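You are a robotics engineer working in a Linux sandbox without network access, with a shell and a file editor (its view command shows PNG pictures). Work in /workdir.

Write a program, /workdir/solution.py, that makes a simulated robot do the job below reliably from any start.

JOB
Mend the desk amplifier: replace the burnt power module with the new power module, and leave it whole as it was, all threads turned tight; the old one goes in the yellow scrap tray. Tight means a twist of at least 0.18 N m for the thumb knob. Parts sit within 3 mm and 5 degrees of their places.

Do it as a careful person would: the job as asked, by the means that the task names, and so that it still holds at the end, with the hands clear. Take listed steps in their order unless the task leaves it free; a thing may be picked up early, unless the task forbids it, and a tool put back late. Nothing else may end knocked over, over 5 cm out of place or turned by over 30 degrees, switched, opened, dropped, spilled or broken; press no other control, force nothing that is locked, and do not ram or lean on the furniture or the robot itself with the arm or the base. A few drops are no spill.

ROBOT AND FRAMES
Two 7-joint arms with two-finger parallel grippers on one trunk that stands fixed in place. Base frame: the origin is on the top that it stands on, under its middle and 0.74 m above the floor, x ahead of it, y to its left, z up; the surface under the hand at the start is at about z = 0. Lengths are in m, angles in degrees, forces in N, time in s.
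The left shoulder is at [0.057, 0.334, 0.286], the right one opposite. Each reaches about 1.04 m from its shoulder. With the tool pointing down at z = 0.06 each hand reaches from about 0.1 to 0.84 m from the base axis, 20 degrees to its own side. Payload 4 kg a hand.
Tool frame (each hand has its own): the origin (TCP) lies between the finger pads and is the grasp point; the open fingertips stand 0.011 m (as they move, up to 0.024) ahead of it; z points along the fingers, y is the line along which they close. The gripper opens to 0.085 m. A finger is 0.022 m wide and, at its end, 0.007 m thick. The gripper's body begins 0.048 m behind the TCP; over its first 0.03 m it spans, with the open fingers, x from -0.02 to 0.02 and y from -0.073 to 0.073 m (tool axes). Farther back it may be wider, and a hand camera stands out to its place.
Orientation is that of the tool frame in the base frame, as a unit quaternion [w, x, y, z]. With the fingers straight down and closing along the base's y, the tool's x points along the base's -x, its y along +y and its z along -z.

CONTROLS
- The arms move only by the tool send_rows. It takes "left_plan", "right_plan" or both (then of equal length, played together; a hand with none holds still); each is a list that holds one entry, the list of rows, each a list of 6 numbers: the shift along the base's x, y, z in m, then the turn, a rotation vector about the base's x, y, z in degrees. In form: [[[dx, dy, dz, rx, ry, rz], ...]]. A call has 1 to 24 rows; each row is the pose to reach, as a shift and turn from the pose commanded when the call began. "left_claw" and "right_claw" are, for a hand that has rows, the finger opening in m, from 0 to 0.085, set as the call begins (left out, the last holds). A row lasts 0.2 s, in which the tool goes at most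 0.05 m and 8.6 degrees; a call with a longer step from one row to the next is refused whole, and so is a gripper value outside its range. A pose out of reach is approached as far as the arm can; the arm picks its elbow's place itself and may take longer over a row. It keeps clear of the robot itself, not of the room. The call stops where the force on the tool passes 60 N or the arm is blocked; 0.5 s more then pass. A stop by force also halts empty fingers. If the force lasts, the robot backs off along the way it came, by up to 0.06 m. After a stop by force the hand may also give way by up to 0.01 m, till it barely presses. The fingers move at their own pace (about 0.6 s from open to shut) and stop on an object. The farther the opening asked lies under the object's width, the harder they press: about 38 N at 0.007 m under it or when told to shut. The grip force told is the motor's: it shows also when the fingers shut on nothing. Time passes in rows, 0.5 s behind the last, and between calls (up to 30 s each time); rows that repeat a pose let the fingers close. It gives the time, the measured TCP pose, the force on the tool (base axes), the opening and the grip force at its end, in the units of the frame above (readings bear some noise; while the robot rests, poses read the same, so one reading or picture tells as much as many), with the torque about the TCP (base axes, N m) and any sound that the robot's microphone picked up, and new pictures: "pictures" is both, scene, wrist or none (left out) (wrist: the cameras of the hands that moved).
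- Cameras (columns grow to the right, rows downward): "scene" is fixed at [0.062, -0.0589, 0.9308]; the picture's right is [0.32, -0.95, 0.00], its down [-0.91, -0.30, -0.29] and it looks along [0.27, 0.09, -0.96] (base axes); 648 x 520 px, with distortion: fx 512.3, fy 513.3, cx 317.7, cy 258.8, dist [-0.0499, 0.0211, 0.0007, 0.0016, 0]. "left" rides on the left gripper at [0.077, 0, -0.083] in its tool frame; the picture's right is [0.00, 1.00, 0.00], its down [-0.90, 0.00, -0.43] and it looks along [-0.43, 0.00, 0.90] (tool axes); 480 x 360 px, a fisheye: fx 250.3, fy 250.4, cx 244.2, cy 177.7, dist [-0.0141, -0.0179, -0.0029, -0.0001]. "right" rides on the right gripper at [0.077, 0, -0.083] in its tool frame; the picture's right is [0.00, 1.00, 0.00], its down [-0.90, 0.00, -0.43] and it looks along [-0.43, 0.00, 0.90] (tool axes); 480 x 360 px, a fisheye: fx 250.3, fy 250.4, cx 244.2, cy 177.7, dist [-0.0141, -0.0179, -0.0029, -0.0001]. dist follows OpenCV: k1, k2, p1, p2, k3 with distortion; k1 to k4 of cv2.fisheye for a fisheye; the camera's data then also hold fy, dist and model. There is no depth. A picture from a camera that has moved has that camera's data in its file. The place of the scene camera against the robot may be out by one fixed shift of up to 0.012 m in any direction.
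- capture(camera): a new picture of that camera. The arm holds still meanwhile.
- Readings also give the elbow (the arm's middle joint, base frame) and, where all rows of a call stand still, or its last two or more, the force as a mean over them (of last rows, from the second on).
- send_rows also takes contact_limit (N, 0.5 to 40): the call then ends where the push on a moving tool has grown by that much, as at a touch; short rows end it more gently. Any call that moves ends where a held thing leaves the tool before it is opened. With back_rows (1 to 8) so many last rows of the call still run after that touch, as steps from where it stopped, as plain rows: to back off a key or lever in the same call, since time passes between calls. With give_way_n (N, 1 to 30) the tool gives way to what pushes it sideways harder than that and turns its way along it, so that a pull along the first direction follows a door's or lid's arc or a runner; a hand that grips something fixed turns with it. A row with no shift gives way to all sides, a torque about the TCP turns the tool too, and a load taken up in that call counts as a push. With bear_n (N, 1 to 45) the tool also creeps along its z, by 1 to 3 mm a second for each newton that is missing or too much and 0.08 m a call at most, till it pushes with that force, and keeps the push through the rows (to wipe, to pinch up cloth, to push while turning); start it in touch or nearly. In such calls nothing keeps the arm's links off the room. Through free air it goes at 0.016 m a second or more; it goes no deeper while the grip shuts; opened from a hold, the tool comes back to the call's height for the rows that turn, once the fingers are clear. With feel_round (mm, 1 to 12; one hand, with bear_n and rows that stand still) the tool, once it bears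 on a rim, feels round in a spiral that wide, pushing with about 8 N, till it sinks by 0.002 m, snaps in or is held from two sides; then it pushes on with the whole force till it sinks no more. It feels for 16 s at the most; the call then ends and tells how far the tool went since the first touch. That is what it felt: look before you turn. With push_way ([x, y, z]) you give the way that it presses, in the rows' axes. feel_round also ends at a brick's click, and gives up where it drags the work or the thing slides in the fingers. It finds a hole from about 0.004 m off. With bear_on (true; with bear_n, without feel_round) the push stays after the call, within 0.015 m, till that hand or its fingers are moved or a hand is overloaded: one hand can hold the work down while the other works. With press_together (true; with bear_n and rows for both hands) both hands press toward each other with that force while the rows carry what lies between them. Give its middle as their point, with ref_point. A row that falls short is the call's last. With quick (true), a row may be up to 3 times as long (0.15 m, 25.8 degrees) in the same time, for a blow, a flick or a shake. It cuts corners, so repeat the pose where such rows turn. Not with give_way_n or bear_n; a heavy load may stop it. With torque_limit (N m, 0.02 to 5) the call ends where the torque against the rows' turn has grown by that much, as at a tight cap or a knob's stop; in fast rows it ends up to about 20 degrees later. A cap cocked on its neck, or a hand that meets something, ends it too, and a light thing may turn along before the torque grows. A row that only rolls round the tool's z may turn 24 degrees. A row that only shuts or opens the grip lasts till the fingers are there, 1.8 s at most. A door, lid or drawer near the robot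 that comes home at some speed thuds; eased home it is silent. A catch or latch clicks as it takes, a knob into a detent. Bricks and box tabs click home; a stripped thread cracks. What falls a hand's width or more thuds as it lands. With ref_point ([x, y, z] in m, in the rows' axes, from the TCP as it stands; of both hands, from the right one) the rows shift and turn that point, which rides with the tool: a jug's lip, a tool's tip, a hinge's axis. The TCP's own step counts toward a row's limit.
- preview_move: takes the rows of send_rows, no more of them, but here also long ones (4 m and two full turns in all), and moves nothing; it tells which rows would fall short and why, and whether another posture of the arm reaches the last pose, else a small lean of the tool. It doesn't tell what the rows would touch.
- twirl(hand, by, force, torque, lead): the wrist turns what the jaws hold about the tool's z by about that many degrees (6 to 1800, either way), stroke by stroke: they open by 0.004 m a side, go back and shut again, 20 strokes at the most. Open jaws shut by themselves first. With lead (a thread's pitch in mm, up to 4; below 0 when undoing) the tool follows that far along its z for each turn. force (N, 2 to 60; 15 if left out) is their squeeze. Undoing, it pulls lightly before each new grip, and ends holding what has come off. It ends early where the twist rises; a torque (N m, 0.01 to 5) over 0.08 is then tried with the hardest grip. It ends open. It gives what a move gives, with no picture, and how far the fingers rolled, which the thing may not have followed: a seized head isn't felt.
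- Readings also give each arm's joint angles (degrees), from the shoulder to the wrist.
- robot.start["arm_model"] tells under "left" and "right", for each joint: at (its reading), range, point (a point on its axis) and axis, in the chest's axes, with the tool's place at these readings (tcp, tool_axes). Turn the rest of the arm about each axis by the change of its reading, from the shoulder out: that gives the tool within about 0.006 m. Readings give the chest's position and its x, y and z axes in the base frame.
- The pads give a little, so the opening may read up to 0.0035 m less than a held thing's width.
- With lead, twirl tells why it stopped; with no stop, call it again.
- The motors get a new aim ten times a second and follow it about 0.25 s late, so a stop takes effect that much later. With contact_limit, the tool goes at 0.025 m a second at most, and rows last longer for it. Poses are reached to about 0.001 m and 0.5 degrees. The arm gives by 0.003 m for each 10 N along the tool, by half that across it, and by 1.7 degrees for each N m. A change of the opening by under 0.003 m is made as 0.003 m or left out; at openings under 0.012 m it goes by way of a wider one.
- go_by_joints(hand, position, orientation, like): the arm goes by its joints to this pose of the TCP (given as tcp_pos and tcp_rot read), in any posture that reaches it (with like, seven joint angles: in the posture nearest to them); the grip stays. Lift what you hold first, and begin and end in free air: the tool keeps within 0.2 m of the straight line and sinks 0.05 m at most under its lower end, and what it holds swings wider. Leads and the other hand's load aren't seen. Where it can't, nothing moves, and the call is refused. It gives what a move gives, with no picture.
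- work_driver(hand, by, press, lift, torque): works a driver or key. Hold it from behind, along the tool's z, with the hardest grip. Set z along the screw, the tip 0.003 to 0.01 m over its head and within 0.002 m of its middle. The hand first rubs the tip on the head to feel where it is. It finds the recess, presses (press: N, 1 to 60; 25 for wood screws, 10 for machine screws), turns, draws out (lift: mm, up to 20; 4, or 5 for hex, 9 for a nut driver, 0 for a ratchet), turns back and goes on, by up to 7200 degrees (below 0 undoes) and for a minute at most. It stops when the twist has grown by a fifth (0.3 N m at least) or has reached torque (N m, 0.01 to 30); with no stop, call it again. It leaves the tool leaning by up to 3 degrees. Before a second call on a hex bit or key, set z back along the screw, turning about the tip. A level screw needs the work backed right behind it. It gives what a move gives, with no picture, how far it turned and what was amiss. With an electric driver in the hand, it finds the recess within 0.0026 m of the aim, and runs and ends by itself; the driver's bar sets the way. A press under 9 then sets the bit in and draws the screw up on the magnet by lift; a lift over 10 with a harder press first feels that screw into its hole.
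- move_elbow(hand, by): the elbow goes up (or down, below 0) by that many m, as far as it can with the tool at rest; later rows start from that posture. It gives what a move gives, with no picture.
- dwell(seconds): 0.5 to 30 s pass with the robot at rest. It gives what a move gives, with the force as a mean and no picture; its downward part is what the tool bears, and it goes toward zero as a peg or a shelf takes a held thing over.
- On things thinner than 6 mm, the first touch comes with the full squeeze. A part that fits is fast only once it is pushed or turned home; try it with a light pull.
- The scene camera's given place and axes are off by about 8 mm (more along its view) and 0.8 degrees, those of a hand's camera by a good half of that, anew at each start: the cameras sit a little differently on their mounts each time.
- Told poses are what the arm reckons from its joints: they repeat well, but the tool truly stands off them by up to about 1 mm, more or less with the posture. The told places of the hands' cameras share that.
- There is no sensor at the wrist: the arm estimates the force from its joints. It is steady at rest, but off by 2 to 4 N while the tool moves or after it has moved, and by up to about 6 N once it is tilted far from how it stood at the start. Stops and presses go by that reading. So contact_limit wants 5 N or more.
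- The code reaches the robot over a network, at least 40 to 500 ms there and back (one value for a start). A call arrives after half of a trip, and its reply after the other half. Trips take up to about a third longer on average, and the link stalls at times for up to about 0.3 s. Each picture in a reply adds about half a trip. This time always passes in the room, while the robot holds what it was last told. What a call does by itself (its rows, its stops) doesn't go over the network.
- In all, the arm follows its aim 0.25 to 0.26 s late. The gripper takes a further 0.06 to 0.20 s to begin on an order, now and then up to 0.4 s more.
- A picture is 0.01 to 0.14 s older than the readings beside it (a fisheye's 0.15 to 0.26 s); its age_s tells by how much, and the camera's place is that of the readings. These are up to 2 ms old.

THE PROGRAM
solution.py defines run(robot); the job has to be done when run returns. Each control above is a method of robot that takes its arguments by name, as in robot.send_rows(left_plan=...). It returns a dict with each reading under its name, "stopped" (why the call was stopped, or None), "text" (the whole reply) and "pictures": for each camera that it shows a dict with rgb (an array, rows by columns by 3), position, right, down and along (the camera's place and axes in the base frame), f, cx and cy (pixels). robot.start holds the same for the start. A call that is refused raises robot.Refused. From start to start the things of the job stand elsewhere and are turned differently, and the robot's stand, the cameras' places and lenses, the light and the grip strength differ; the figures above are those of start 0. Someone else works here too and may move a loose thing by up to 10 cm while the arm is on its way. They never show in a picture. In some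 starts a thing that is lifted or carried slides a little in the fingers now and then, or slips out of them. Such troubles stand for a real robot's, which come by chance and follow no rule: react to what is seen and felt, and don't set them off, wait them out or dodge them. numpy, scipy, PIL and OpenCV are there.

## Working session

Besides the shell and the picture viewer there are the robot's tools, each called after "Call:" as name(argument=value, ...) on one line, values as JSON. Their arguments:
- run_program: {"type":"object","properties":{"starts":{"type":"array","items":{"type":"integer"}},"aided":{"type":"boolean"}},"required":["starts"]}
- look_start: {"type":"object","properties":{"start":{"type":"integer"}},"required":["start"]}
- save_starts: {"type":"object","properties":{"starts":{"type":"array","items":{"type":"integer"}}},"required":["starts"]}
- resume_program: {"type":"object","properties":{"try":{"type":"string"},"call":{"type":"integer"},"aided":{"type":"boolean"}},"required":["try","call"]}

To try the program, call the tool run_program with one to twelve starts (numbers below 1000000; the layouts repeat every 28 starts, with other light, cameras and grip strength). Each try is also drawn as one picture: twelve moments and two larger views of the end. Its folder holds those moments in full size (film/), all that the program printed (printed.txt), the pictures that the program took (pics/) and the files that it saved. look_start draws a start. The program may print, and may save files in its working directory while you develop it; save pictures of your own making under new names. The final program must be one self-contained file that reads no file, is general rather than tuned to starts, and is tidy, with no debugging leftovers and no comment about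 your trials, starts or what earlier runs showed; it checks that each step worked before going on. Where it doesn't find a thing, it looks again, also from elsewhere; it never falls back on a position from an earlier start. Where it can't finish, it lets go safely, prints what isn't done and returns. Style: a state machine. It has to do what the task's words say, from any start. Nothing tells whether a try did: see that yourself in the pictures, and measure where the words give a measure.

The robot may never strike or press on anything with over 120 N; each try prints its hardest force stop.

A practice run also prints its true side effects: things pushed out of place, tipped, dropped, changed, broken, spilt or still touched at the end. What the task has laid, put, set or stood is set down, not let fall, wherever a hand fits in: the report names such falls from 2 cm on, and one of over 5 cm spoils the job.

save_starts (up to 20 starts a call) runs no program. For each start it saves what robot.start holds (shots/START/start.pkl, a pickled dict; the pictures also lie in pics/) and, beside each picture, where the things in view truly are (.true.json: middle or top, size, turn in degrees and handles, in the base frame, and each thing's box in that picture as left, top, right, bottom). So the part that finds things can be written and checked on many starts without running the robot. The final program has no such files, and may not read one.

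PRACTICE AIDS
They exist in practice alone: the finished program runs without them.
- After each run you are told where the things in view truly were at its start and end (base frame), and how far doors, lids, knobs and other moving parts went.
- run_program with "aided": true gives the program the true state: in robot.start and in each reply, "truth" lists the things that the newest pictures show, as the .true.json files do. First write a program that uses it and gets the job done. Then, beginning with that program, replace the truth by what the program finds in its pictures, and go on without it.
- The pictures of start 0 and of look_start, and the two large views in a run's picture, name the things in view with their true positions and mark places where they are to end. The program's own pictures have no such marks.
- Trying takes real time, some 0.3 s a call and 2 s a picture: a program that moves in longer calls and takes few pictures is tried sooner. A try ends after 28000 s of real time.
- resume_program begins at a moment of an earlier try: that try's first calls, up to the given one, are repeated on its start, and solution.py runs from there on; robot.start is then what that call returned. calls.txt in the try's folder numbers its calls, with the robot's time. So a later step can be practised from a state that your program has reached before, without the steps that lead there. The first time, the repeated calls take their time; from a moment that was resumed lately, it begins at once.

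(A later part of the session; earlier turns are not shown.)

View /workdir/tmp/m1.png

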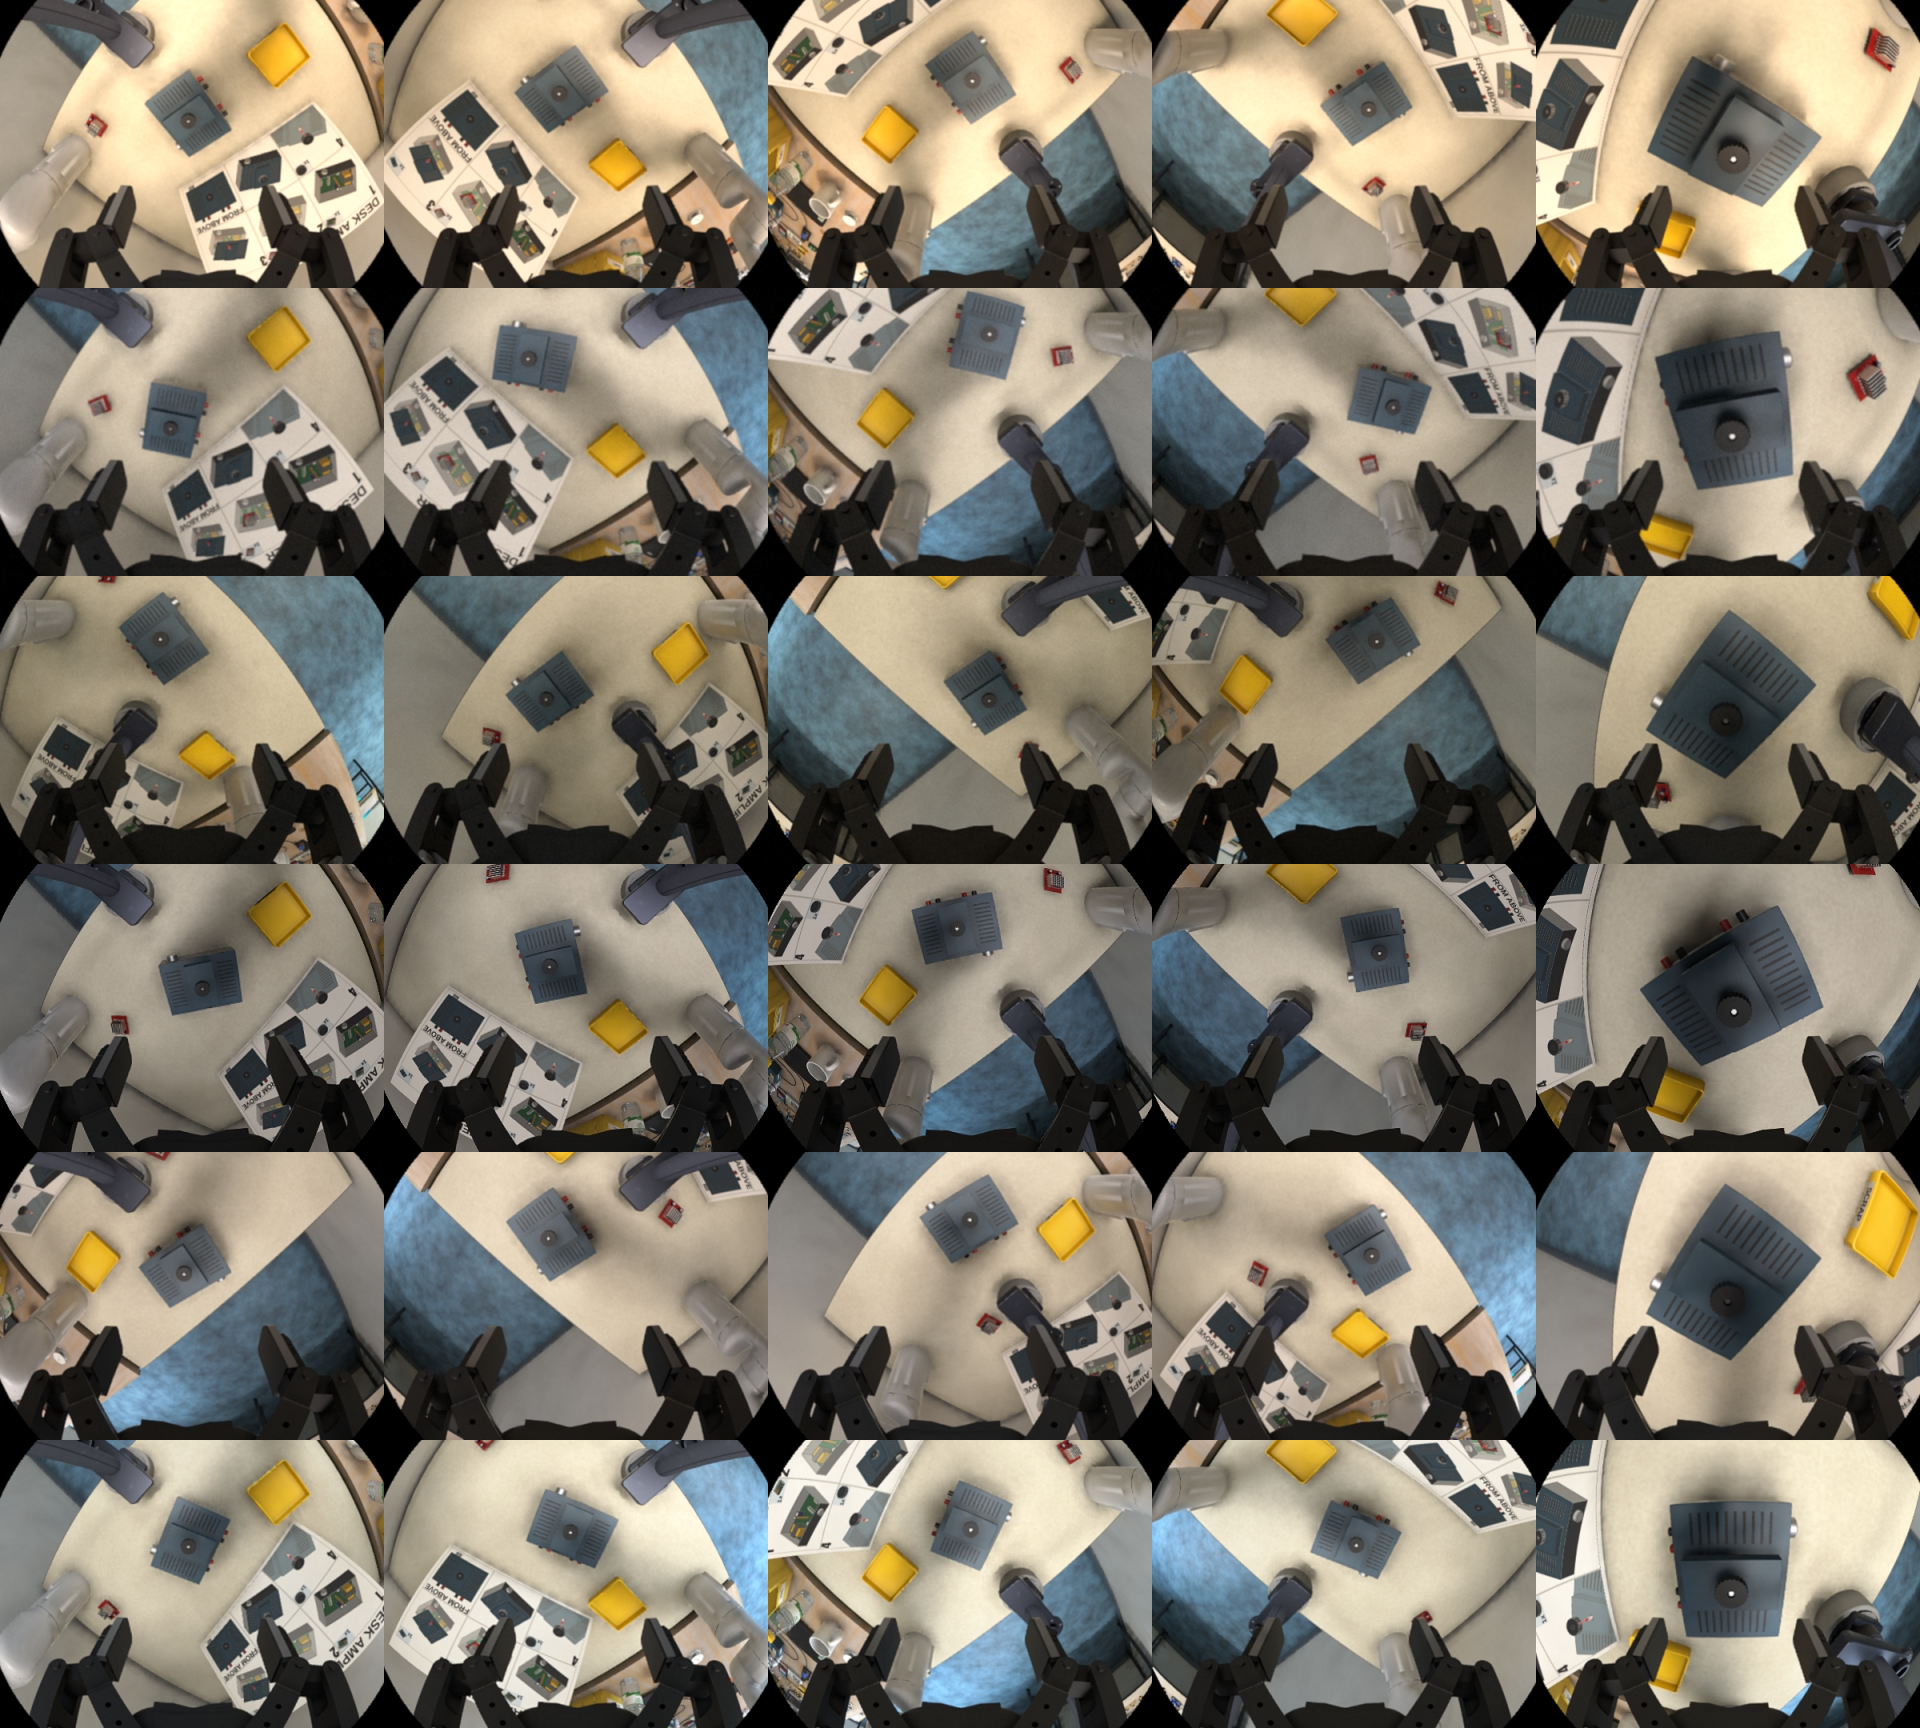

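```bash
cd /workdir && ls dev dev/src && wc -l dev/src/*.py && cat dev/src/00_head.py dev/src/10_arm.py
```

```text
dev:
cam0.py
e1.py
e2.py
kin0.py
lib0.py
mont.py
recorder.py
src
t1.py
t2.py
t_plan.py
vis.py

dev/src:
00_head.py
10_arm.py
20_view.py
22_things.py
24_find.py
30_body.py
   88 dev/src/00_head.py
  152 dev/src/10_arm.py
  199 dev/src/20_view.py
    0 dev/src/22_things.py
    0 dev/src/24_find.py
  172 dev/src/30_body.py
  611 total
"""Mend the desk amplifier: swap its burnt power module for the new one.

The job runs as a state machine (class Job): knob off, lid off, old module into
the tray, new module in, lid on, knob tight, hands clear.  Things are found with
the hand cameras, every move is checked against a model of the room, and every
step is verified before the next one begins.

Lengths are in metres and angles in degrees.  A pose is a 4 x 4 matrix in the
base frame; a thing's own frame stands upright under the middle of its foot.
"""
import math
from dataclasses import dataclass, field

import cv2
import numpy as np
from scipy.spatial.transform import Rotation

HANDS = ("left", "right")


class Trouble(Exception):
    """A step did not come out as it should."""


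class Slipped(Trouble):
    """The thing in the fingers has left them."""


# ---------------------------------------------------------------- geometry

FACE_DOWN = np.diag([-1.0, 1.0, -1.0, 1.0])


def upright(x=0.0, y=0.0, z=0.0, yaw=0.0):
    c, s = math.cos(math.radians(yaw)), math.sin(math.radians(yaw))
    return np.array([[c, -s, 0, x], [s, c, 0, y], [0, 0, 1, z], [0, 0, 0, 1.0]])


def pointing_down(x=0.0, y=0.0, z=0.0, yaw=0.0):
    return upright(x, y, z, yaw) @ FACE_DOWN


def frame(position, axes):
    pose = np.eye(4)
    pose[:3, :3], pose[:3, 3] = axes, position
    return pose


def twist(step):
    """The pose for three shifts and a rotation vector."""
    return frame(step[:3], Rotation.from_rotvec(step[3:], degrees=True).as_matrix())


def raised(pose, height):
    return upright(z=height) @ pose


def inverse(pose):
    return frame(-pose[:3, :3].T @ pose[:3, 3], pose[:3, :3].T)


def placed(pose, points):
    return np.asarray(points) @ pose[:3, :3].T + pose[:3, 3]


def yaw_of(pose):
    return math.degrees(math.atan2(-pose[0, 1], pose[1, 1]))


def wrapped(angle, period=360.0):
    return (angle + period / 2) % period - period / 2


def apart(a, b):
    """Level distance between two poses."""
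    return float(np.hypot(*(a[:2, 3] - b[:2, 3])))


def unit(vectors):
    return vectors / np.maximum(np.linalg.norm(vectors, axis=-1, keepdims=True), 1e-12)


def fingertip_lead(opening):
    """How far the fingertips stand ahead of the TCP."""
    return float(np.interp(opening, [0.015, 0.028, 0.05, 0.075, 0.085],
                           [0.0242, 0.0225, 0.020, 0.0136, 0.011]))


# ---------------------------------------------------------------- arms and room

class Arm:
    """Kinematics of one arm, for many postures at a time."""

    def __init__(self, start, hand):
        model = start["arm_model"][hand]
        chest = frame(start["chest position"], np.array(start["chest axes"]).T)
        self.rest = np.array(model["at"])
        self.low, self.high = np.array(model["range"]).T
        self.points = placed(chest, model["point"])
        self.axes = unit(np.array(model["axis"]) @ chest[:3, :3].T)
        tool_axes = Rotation.from_matrix(np.array(model["tool_axes"]).T).as_matrix()
        self.tool = chest @ frame(model["tcp"], tool_axes)
        joints, axes, tool = (part[0] for part in self.chain(np.zeros(7)))
        self.signs = np.sign(axes[np.arange(7), [2, 1, 2, 1, 2, 1, 2]])
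        self.shoulder = np.array([*joints[0, :2], joints[1, 2]])
        self.upper, self.fore, self.wrist = np.diff([*joints[[1, 3, 5], 2], tool[2, 3]])
        self.upright_axes = tool[:3, :3]

    def chain(self, postures):
        """Joint places, joint axes and tool poses."""
        turns = np.radians(np.atleast_2d(postures) - self.rest)
        count = len(turns)
        turned, moved = np.tile(np.eye(3), (count, 1, 1)), np.zeros((count, 3))
        joints, axes = np.empty((count, 7, 3)), np.empty((count, 7, 3))
        for i, (point, axis) in enumerate(zip(self.points, self.axes)):
            joints[:, i], axes[:, i] = turned @ point + moved, turned @ axis
            turned = turned @ Rotation.from_rotvec(turns[:, i, None] * axis).as_matrix()
            moved = joints[:, i] - turned @ point
        tools = np.tile(np.eye(4), (count, 1, 1))
        tools[:, :3, :3], tools[:, :3, 3] = turned, moved
        return joints, axes, tools @ self.tool

    def nearer(self, postures, goals):
        """One least-motion step toward the goal poses, and how far off they were."""
        joints, axes, tools = self.chain(postures)
        spin = goals[:, :3, :3] @ tools[:, :3, :3].transpose(0, 2, 1)
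        error = np.hstack([goals[:, :3, 3] - tools[:, :3, 3], Rotation.from_matrix(spin).as_rotvec()])
        jacobian = np.concatenate([np.cross(axes, tools[:, None, :3, 3] - joints), axes], axis=2)
        step = error[:, None] @ np.linalg.pinv(jacobian, rcond=1e-3)
        return postures + np.degrees(step[:, 0]), np.linalg.norm(error, axis=1)

    def solve(self, goals, swivels):
        """Postures for tool poses with the elbow swung aside by the swivels; NaN where there is none."""
        goals = np.broadcast_to(goals, (len(swivels), 4, 4))
        reach = goals[:, :3, 3] - self.wrist * goals[:, :3, 2] - self.shoulder
        span = np.clip(np.linalg.norm(reach, axis=1, keepdims=True), 0.2, self.upper + self.fore - 0.01)
        ahead = unit(reach)
        aside = unit(np.cross([0, 0, 1], ahead))
        swing = np.radians(swivels)[:, None]
        out = np.cos(swing) * np.cross(ahead, aside) + np.sin(swing) * aside
        along = (self.upper ** 2 - self.fore ** 2 + span ** 2) / (2 * span)
        elbow = along * ahead + np.sqrt(self.upper ** 2 - along ** 2) * out
        upper, fore = unit(elbow), unit(span * ahead - elbow)
        hinge = unit(np.cross(upper, fore))
        at_shoulder = np.stack([np.cross(hinge, upper), hinge, upper], axis=2)
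        at_elbow = np.stack([np.cross(hinge, fore), hinge, fore], axis=2)
        at_wrist = at_elbow.transpose(0, 2, 1) @ goals[:, :3, :3] @ self.upright_axes.T
        bend = np.arccos(np.clip(np.sum(upper * fore, axis=1), -1, 1))
        postures = np.degrees(np.column_stack([self._roll_bend_roll(at_shoulder), bend,
                                               self._roll_bend_roll(at_wrist)])) * self.signs
        for _ in range(4):
            postures, miss = self.nearer(postures, goals)
        postures = wrapped(postures)
        postures[(miss > 5e-4) | (self.slack(postures) < 0)] = np.nan
        return postures

    @staticmethod
    def _roll_bend_roll(axes):
        return np.column_stack([np.arctan2(axes[:, 1, 2], axes[:, 0, 2]),
                                np.arccos(np.clip(axes[:, 2, 2], -1, 1)),
                                np.arctan2(axes[:, 2, 1], -axes[:, 2, 0])])

    def slack(self, postures):
        """Degrees left to the nearest joint limit."""
        return np.minimum(postures - self.low, self.high - postures).min(axis=-1)

    def parked(self):
        """Leaning back with the hand held high, out of the other arm's way."""
        side = np.sign(self.shoulder[1])
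        return np.array([-2.0 * side, -25, 0, 70, 0, 70, 0]) * self.signs

    def balls(self, postures, opening, load=None):
        """Centres and radii of balls that cover the arm; the first nine cover foot and upper arm."""
        joints, axes, tools = self.chain(postures)
        shoulder, elbow, wrist = joints[:, 1], joints[:, 3], joints[:, 5]
        links = [(np.broadcast_to([*self.shoulder[:2], z], elbow.shape), 0.047)
                 for z in (0.05, 0.09, 0.13, 0.17, 0.22)]
        links += [(shoulder + t * (elbow - shoulder), r) for t, r in
                  ((0, 0.062), (0.2, 0.052), (0.4, 0.05), (0.6, 0.05), (0.8, 0.055), (1, 0.07))]
        links += [(elbow + t * (wrist - elbow), r) for t, r in
                  ((0.25, 0.055), (0.45, 0.047), (0.65, 0.042), (0.82, 0.045), (1, 0.055))]
        hand = self._hand_balls(opening)
        if load is not None:
            hand = np.vstack([hand, load])
        in_base = hand[:, :3] @ tools[:, :3, :3].transpose(0, 2, 1) + tools[:, None, :3, 3]
        centres = np.concatenate([np.stack([centre for centre, _ in links], axis=1), in_base], axis=1)
        return centres, np.concatenate([[radius for _, radius in links], hand[:, 3]])

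    @staticmethod
    def _hand_balls(opening):
        half, tip = opening / 2, fingertip_lead(opening)
        balls = [(0, 0, z, 0.041) for z in (-0.25, -0.2, -0.16, -0.12)]
        balls += [(0.082, 0, -0.095, 0.022), (0.045, 0, -0.11, 0.022), (-0.04, 0, -0.11, 0.027)]
        for side in (-1, 1):
            balls += [(0.055, side * 0.025, -0.16, 0.025), (0, side * 0.02, -0.08, 0.03),
                      (0, side * 0.053, tip - 0.102, 0.018), (0, side * (half + 0.019), tip - 0.056, 0.015)]
            for x in (-0.006, 0.006):
                balls += [(x, side * (half + 0.003), tip - 0.005, 0.005),
                          (x, side * (half + 0.006), tip - 0.027, 0.007)]
        return np.array(balls)


class Room:
    """What an arm must keep clear of: the stand, walls close beside it, the other arm and the things."""

    SIDE_WALL, BACK_WALL = 0.45, -0.35
    MAST = (((0, 0, 0), (0, 0, 0.05), 0.048),
            ((-0.09, 0, 0.085), (0.062, 0, 0.085), 0.032),
            ((0, 0, 0.1), (-0.155, 0, 0.75), 0.027),
            ((-0.155, 0, 0.75), (-0.12, 0, 0.9), 0.06))
    CLUTTER_HEIGHT, CLUTTER_SLOPE = 0.27, 0.3

    def __init__(self):
        self.boxes = {}
        self.open_ground = None

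    def clearances(self, centres, radii, other_arm, touching=()):
        """Per posture the gap to: left wall, right wall, stand and arms, table and things, unknown clutter."""
        far, size = centres[:, 9:], radii[9:]
        x, y, z = np.moveaxis(far, 2, 0)
        stand = [x - self.BACK_WALL]
        for a, b, radius in self.MAST:
            way = np.subtract(b, a)
            share = np.clip((far - a) @ way / (way @ way), 0, 1)
            stand.append(np.linalg.norm(far - a - share[..., None] * way, axis=2) - radius)
        stand.append((np.linalg.norm(far[:, :, None] - other_arm[0], axis=3) - other_arm[1]).min(axis=2))
        own = (np.linalg.norm(far[:, :, None] - centres[:, None, :8], axis=3) - radii[:8]).min(axis=2)
        stand.append(own)
        things = [z + 0.01]
        for name, (pose, box) in self.boxes.items():
            if name not in touching:
                beyond = np.abs(placed(inverse(pose), far) - [0, 0, box[2] / 2]) - np.array(box) / 2
                things.append(np.linalg.norm(np.maximum(beyond, 0), axis=2) + np.minimum(beyond.max(axis=2), 0))
        clutter = z - self.CLUTTER_HEIGHT
        if self.open_ground is not None:
            clutter = np.maximum(clutter, GROUND.read(self.open_ground, far) + self.CLUTTER_SLOPE * z)
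        gaps = (self.SIDE_WALL - y, self.SIDE_WALL + y, np.min(stand, axis=0), np.min(things, axis=0), clutter)
        return np.stack([(gap - size).min(axis=1) for gap in gaps], axis=1)
```

```bash
cd /workdir && cat dev/src/20_view.py dev/src/30_body.py
```

```text
# ---------------------------------------------------------------- seeing

def hidden_by(eye, points, pose, boxes):
    """Which points a box (low corner, high corner, in the pose's frame) hides from the eye."""
    back = inverse(pose)
    start = placed(back, eye)
    ray = placed(back, points) - start
    ray[np.abs(ray) < 1e-9] = 1e-9
    hidden = np.zeros(len(ray), bool)
    for low, high in boxes:
        a, b = (low - start) / ray, (high - start) / ray
        enter, leave = np.minimum(a, b).max(axis=1), np.maximum(a, b).min(axis=1)
        hidden |= (enter < leave) & (enter < 0.995) & (leave > 0)
    return hidden


class View:
    """A picture from a hand's fisheye camera."""

    def __init__(self, picture, hand):
        self.hand, self.tool = hand, hand.tool
        self.rgb = np.asarray(picture["rgb"], np.float32)
        self.told = frame(picture["position"], np.column_stack([picture[k] for k in ("right", "down", "along")]))
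        self.focal = np.array([picture["f"], picture["fy"]])
        self.centre = np.array([picture["cx"], picture["cy"]])
        self.bend = picture["dist"]
        half, tip = hand.opening / 2, fingertip_lead(hand.opening)
        self.gripper = [((-0.04, -0.06, -0.2), (0.028, 0.06, -0.048))]
        for side in (-1, 1):
            for x, inner, outer, front in ((0.014, -0.003, 0.011, 0.002), (0.02, -0.001, 0.02, -0.025),
                                           (0.022, -0.001, 0.075 - half, -0.04)):
                near, far = sorted((side * (half + inner), side * (half + outer)))
                self.gripper.append(((-x, near, -0.08), (x, far, tip + front)))
        self.load = None if hand.load is None else (self.tool @ hand.load_pose, hand.load.solids)

    @property
    def camera(self):
        return self.told @ self.hand.mount

    def pixels(self, points, camera=None):
        x, y, z = placed(inverse(self.camera if camera is None else camera), points).T
        off_axis = np.maximum(np.hypot(x, y), 1e-9)
        angle = np.arctan2(off_axis, z)
        radius = angle * (1 + sum(k * angle ** (2 * n + 2) for n, k in enumerate(self.bend)))
        return self.centre + self.focal * np.column_stack([x, y]) * (radius / off_axis)[:, None]

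    def shows(self, points, past_load=False):
        """Which points are in the picture and not behind the gripper or what it holds."""
        camera, spots = self.camera, self.pixels(points)
        height, width = self.rgb.shape[:2]
        seen = np.all((spots > 4) & (spots < [width - 5, height - 5]), axis=1)
        seen &= unit(points - camera[:3, 3]) @ camera[:3, 2] > math.cos(math.radians(56))
        seen &= ~hidden_by(camera[:3, 3], points, self.tool, self.gripper)
        if self.load is not None and not past_load:
            seen &= ~hidden_by(camera[:3, 3], points, *self.load)
        return seen

    def colours(self, spots):
        """Colours at a two-dimensional array of picture places."""
        return cv2.remap(self.rgb, spots.astype(np.float32), None, cv2.INTER_CUBIC, borderMode=cv2.BORDER_REPLICATE)


STEP, LINE = 0, 1
BRIGHT, NOT_RED, DARK_BLUE = (0.7, 0.3, 0.0), (-1.0, 0.8, 0.2), (0.0, -0.4, -0.6)


def marks(points, outward, colour, kind=STEP, drop=0.0):
    """Rows that describe an edge: where it runs, and that this mix of colours rises outward or peaks on it.

    With a drop the edge is that of a wall so high: seen from outside, the wall's foot makes the outline.
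    """
    points = np.asarray(points, float)
    rest = np.broadcast_to([*colour, kind, drop], (len(points), 5))
    return np.hstack([points, np.broadcast_to(outward, points.shape), rest])


def straight(a, b, colour, kind=STEP, drop=0.0, spacing=0.003):
    """An edge from a to b; outward is to its right, seen from above."""
    way = np.subtract(b, a)
    count = max(2, round(np.linalg.norm(way) / spacing))
    points = a + way * np.linspace(0.5 / count, 1 - 0.5 / count, count)[:, None]
    return marks(points, unit(np.cross(way, [0, 0, 1])), colour, kind, drop)


def rectangle(half_x, half_y, z, colour, kind=STEP, drop=0.0, spacing=0.003, middle=(0, 0)):
    corners = np.array([(1, -1, 0), (1, 1, 0), (-1, 1, 0), (-1, -1, 0)]) * [half_x, half_y, 0] + [*middle, z]
    ends = [(a + 0.002 * unit(b - a), b - 0.002 * unit(b - a)) for a, b in zip(corners, np.roll(corners, -1, 0))]
    return np.vstack([straight(a, b, colour, kind, drop, spacing) for a, b in ends])


def circle(radius, z, colour, drop=0.0, count=24, middle=(0, 0)):
    angles = np.linspace(0, 2 * np.pi, count, endpoint=False)
    outward = np.column_stack([np.cos(angles), np.sin(angles), np.zeros(count)])
    return marks(radius * outward + [*middle, z], outward, colour, drop=drop)


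@dataclass
class Match:
    """Edge points of a thing, and where a picture shows them."""
    view: View
    points: np.ndarray
    spots: np.ndarray
    normals: np.ndarray
    expected: int

    def misses(self, pose, camera=None):
        return np.sum((self.view.pixels(placed(pose, self.points), camera) - self.spots) * self.normals, axis=1)

    def support(self, pose):
        """The share of the edge points in view that lie where the pose puts them."""
        return np.sum(np.abs(self.misses(pose)) < 0.9) / max(self.expected, 12)


def match_edges(view, edges, solids, pose, reach, held=False):
    """Search the picture across each edge, up to reach pixels from where the pose puts it."""
    eye = view.camera[:3, 3]
    points, outward = edges[:, :3].copy(), edges[:, 3:6]
    facing = np.sum((placed(inverse(pose), eye) - points) * outward, axis=1) > 0
    points[:, 2] -= edges[:, 10] * facing
    world = placed(pose, points)
    seen = view.shows(world, held) & ~hidden_by(eye, world, pose, solids)
    edges, points, outward, world = edges[seen], points[seen], outward[seen], world[seen]
    if not len(points):
        return Match(view, points, np.zeros((0, 2)), np.zeros((0, 2)), 0)
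    spots = view.pixels(world)
    along = unit(view.pixels(placed(pose, points + 5e-4 * np.cross([0, 0, 1], outward))) - spots)
    normals = along[:, ::-1] * [1, -1]
    normals *= np.sign(np.sum((view.pixels(placed(pose, points + 5e-4 * outward)) - spots) * normals, axis=1))[:, None]
    taps = np.arange(-3.5, 3.6, 0.5)
    offsets = np.arange(-reach - 4, reach + 4.1, 0.5)
    across = spots[:, None] + offsets[:, None] * normals[:, None]
    colours = sum(view.colours(across + shift * along[:, None]) for shift in (-1.2, 0, 1.2)) / 3
    windows = np.lib.stride_tricks.sliding_window_view(np.einsum("nkc,nc->nk", colours, edges[:, 6:9]), len(taps), 1)
    bell = np.exp(-taps ** 2 / 2)
    step, line = taps * bell, (1 - taps ** 2) * bell
    line -= line.mean()
    kernels = np.array([2 * kernel / np.abs(kernel).sum() for kernel in (step, line)])
    response = np.einsum("nkt,nt->nk", windows, kernels[edges[:, 9].astype(int)])
    offsets = offsets[len(taps) // 2 + 1:-(len(taps) // 2 + 1)]
    before, middle, after = response[:, :-2], response[:, 1:-1], response[:, 2:]
    peaks = np.where((middle > before) & (middle >= after), middle, 0) * np.exp(-(offsets / reach) ** 2)
    pick = np.arange(len(points)), peaks.argmax(axis=1)
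    found = (peaks[pick] > 0) & (middle[pick] > 1.5 + 0.025 * colours.mean(axis=(1, 2)))
    curve = np.minimum(before[pick] - 2 * middle[pick] + after[pick], -1e-6)
    offset = offsets[pick[1]] + 0.25 * (before[pick] - after[pick]) / curve
    return Match(view, points[found], (spots + offset[:, None] * normals)[found], normals[found], len(points))


def solve_robustly(misses, spread, scale, guess=None):
    """Parameters that bring the misses (pixels) to zero; they are expected within spread of zero."""
    spread = np.asarray(spread, float)
    units = np.zeros(len(spread)) if guess is None else guess / spread
    now = misses(units * spread)
    slopes = np.column_stack([(misses((units + 1e-3 * row) * spread) - now) * 1e3 for row in np.eye(len(spread))])
    base = now - slopes @ units
    for width in scale * np.array([8, 4, 2, 1, 1, 1]):
        weights = 1 / (1 + ((base + slopes @ units) / width) ** 2) ** 2
        weighted = slopes.T * weights
        units = np.linalg.solve(weighted @ slopes + np.eye(len(spread)), -weighted @ base)
    return units * spread


ON_GROUND = (0.03, 0.03, 3e-4, 0.02, 0.02, 30)


def fit_pose(views, thing, pose, spread=ON_GROUND, reaches=(10, 5, 2.5, 1.5), held=False):
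    """Refine a thing's pose on its edges; gives the pose and the share of edges that bear it out."""
    step = np.zeros(6)
    for reach in reaches:
        edges = thing.outline if reach > 3 else thing.edges
        matches = [match_edges(view, edges, thing.solids, pose @ twist(step), reach, held) for view in views]
        step = solve_robustly(lambda s: np.concatenate([m.misses(pose @ twist(s)) for m in matches]),
                              spread, 0.4 * reach, step)
    pose = pose @ twist(step)
    return pose, float(np.mean([match.support(pose) for match in matches]))


def fit_mount(stations, thing, poses):
    """How the camera truly sits, from groups of views between which the hand only turned about its axis."""
    hand = stations[0][0].hand
    spread = [0.006] * 3 + [0.6] * 3 + [0.02, 0.02, 5e-4, 0.2, 0.2, 10] * len(stations)
    matches = []
    for number, (views, pose) in enumerate(zip(stations, poses)):
        for view in views:
            own = fit_pose([view], thing, pose, (0.02, 0.02, 0.008, 0.6, 0.6, 10), (14, 8, 4, 2.5))[0]
            matches.append((number, match_edges(view, thing.edges, thing.solids, own, 1.5)))

    def misses(values):
        mount = hand.mount @ twist(values[:6])
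        moved = [pose @ twist(step) for pose, step in zip(poses, values[6:].reshape(-1, 6))]
        return np.concatenate([match.misses(moved[number], match.view.told @ mount) for number, match in matches])

    values = None
    for scale in (6, 1.5, 0.7):
        values = solve_robustly(misses, spread, scale, values)
    support = np.sum(np.abs(misses(values)) < 0.9) / max(sum(match.expected for _, match in matches), 12)
    return hand.mount @ twist(values[:6]), support


# ---------------------------------------------------------------- moving

class Hand:
    """One arm with its gripper and camera."""

    MARGIN = np.array([0.02, 0.02, 0.02, 0.015, 0.015])
    SWIVELS = np.arange(-60.0, 61.0, 10.0)

    def __init__(self, link, room, name):
        self.link, self.room, self.name = link, room, name
        self.arm = Arm(link.reply, name)
        self.other = None
        self.mount = np.eye(4)
        self.calibrated = False
        self.load = None
        self.load_pose = None

    def reading(self, what):
        return self.link.reply[f"{self.name}_{what}"]

    @property
    def tool(self):
        w, x, y, z = self.reading("tcp_rot")
        return frame(self.reading("tcp_pos"), Rotation.from_quat([x, y, z, w]).as_matrix())

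    @property
    def posture(self):
        return np.array(self.reading("joint angles"))

    @property
    def opening(self):
        return self.reading("gripper_width")

    def gaps(self, postures, opening=None, touching=(), load=None):
        """Clearances of this arm in these postures, with what it holds or would hold."""
        if load is None and self.load is not None:
            load = self.load.balls(self.load_pose)
        centres, radii = self.arm.balls(postures, self.opening if opening is None else opening, load)
        others, sizes = self.other.arm.balls(self.other.posture, self.other.opening)
        return self.room.clearances(centres, radii, (others[0], sizes), touching)

    def rate(self, goals, opening=None, touching=(), load=None):
        """The best elbow swivel for working at these tool poses: (merit, least gap, first posture)."""
        merit, least = -np.abs(self.SWIVELS) * 1e-4, np.full(len(self.SWIVELS), np.inf)
        solved = [self.arm.solve(goal, self.SWIVELS) for goal in goals]
        usable = np.all([np.abs(postures - solved[0]).max(axis=1) < 150 for postures in solved], axis=0)
        if not usable.any():
            return -np.inf, -np.inf, None
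        roomy, slack = least.copy(), least.copy()
        for postures in solved:
            gaps = self.gaps(postures[usable], opening, touching, load)
            least[usable] = np.minimum(least[usable], gaps[:, :4].min(axis=1))
            roomy[usable] = np.minimum(roomy[usable], np.minimum(gaps, 0.04).sum(axis=1))
            rolls = np.abs(postures[usable][:, [0, 2, 4, 6]]).max(axis=1)
            slack[usable] = np.minimum(slack[usable], np.minimum(self.arm.slack(postures[usable]) * 4, 165 - rolls))
        merit += roomy + 3 * np.minimum(least - 0.012, 0) + 2e-3 * np.minimum(slack - 20, 0)
        best = int(np.argmax(np.where(usable, merit, -np.inf)))
        return merit[best], least[best], solved[0][best]

    def _way_is_free(self, a, b, needed, touching):
        share = np.linspace(0, 1, 2 + int(np.abs(b - a).max() / 3))[:, None]
        return bool(np.all(self.gaps(a + share * (b - a), touching=touching) >= needed))

    def _detours(self, a, b, count=150):
        """Postures to go by: the tool pointing down between the two ends and, with empty fingers, any."""
        chance = np.random.default_rng(0)
        share = chance.uniform(0, 1, (count, 1))
        between = a + share * (b - a)
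        ends = self.arm.chain([a, b])[2][:, :3, 3]
        spots = ends[0] + share * (ends[1] - ends[0]) + chance.normal(0, 0.06, (count, 3))
        spots[:, 2] = ends[:, 2].min() + chance.uniform(0, 0.25, count)
        vias = self.arm.solve(np.array([pointing_down(*spot) for spot in spots]), chance.normal(0, 25, count))
        vias[:, 6] = between[:, 6]
        if self.load is None:
            vias = np.vstack([vias, between + chance.normal(0, 25, (count, 7))])
        vias = vias[self.arm.slack(vias) > 2]
        return vias[np.argsort(np.linalg.norm(vias - a, axis=1) + np.linalg.norm(vias - b, axis=1))]

    def plan(self, goal, touching=()):
        """Postures that lead to the goal posture, nowhere tighter than at the two ends."""
        here = self.posture
        ends = self.gaps(np.array([here, goal]), touching=touching).min(axis=0)
        for leeway in (0.003, 0.008):
            needed = np.minimum(self.MARGIN, ends) - leeway
            if self._way_is_free(here, goal, needed, touching):
                return [goal]
            vias = self._detours(here, goal)
            firsts, lasts = [], []
            for via in vias[np.all(self.gaps(vias, touching=touching) >= needed, axis=1)][:80]:
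                first = self._way_is_free(here, via, needed, touching)
                last = self._way_is_free(via, goal, needed, touching)
                if first and last:
                    return [via, goal]
                firsts += [via] * first
                lasts += [via] * last
            for first in firsts[:8]:
                for last in lasts[:8]:
                    if self._way_is_free(first, last, needed, touching):
                        return [first, last, goal]
        raise Trouble(f"the {self.name} arm has no free way")

    def travel(self, goal, touching=()):
        """Go to a posture by the joints, with the other arm parked."""
        for posture in self.plan(goal, touching):
            self._leg(self.posture, posture)

    def _leg(self, a, b, halvings=0):
        tools = self.arm.chain(np.linspace(a, b, 11))[2]
        path = tools[:, :3, 3]
        stray = np.linalg.norm(path - np.linspace(path[0], path[-1], 11), axis=1).max()
        sag = min(path[0, 2], path[-1, 2]) - path[:, 2].min()
        if (stray < 0.13 and sag < 0.03) or halvings == 3:
            x, y, z, w = Rotation.from_matrix(tools[-1, :3, :3]).as_quat()
            try:
                reply = self.link.call("go_by_joints", hand=self.name, position=path[-1].tolist(),
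                                       orientation=[w, x, y, z], like=b.tolist())
            except self.link.robot.Refused as refusal:
                if halvings == 3:
                    raise Trouble(f"the {self.name} arm refused a move: {refusal}") from None
            else:
                self.check_load()
                if reply["stopped"]:
                    raise Trouble(f"the {self.name} arm stopped on its way: {reply['stopped']}")
                return
        self._leg(a, (a + b) / 2, halvings + 1)
        self._leg((a + b) / 2, b, halvings + 1)

    def park(self):
        goal = self.arm.parked()
        if np.abs(self.posture - goal)[:6].max() > 8:
            goal[6] = self.posture[6]
            self.travel(goal)

    def rows(self, rows, opening=None, **options):
        if opening is not None:
            options[f"{self.name}_claw"] = opening
        return self.link.call("send_rows", **{f"{self.name}_plan": [np.asarray(rows, float).tolist()]}, **options)

    def glide(self, goal, step=0.03, **options):
        """Move the tool in a straight line; the reply tells whether something stopped it."""
        tool = self.tool
        turn = Rotation.from_matrix(goal[:3, :3] @ tool[:3, :3].T).as_rotvec(degrees=True)
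        shift = goal[:3, 3] - tool[:3, 3]
        count = int(np.clip(math.ceil(max(np.linalg.norm(shift) / step, np.linalg.norm(turn) / 6)), 1, 24))
        reply = self.rows(np.linspace(0, [*shift, *turn], count + 1)[1:], **options)
        self.check_load()
        return reply

    def set_fingers(self, opening):
        return self.rows(np.zeros((1, 6)), opening)

    def check_load(self):
        if self.load is not None and self.opening < self.load.width - 0.006:
            name, self.load = self.load.name, None
            raise Slipped(f"the {name} slipped out of the fingers")

    def look(self):
        picture = self.link.robot.capture(camera=self.name)["pictures"][self.name]
        return View(picture, self)


class Link:
    """The robot and its latest reply."""

    def __init__(self, robot):
        self.robot, self.reply = robot, robot.start

    def call(self, control, **arguments):
        self.reply = getattr(self.robot, control)(**arguments)
        return self.reply
```

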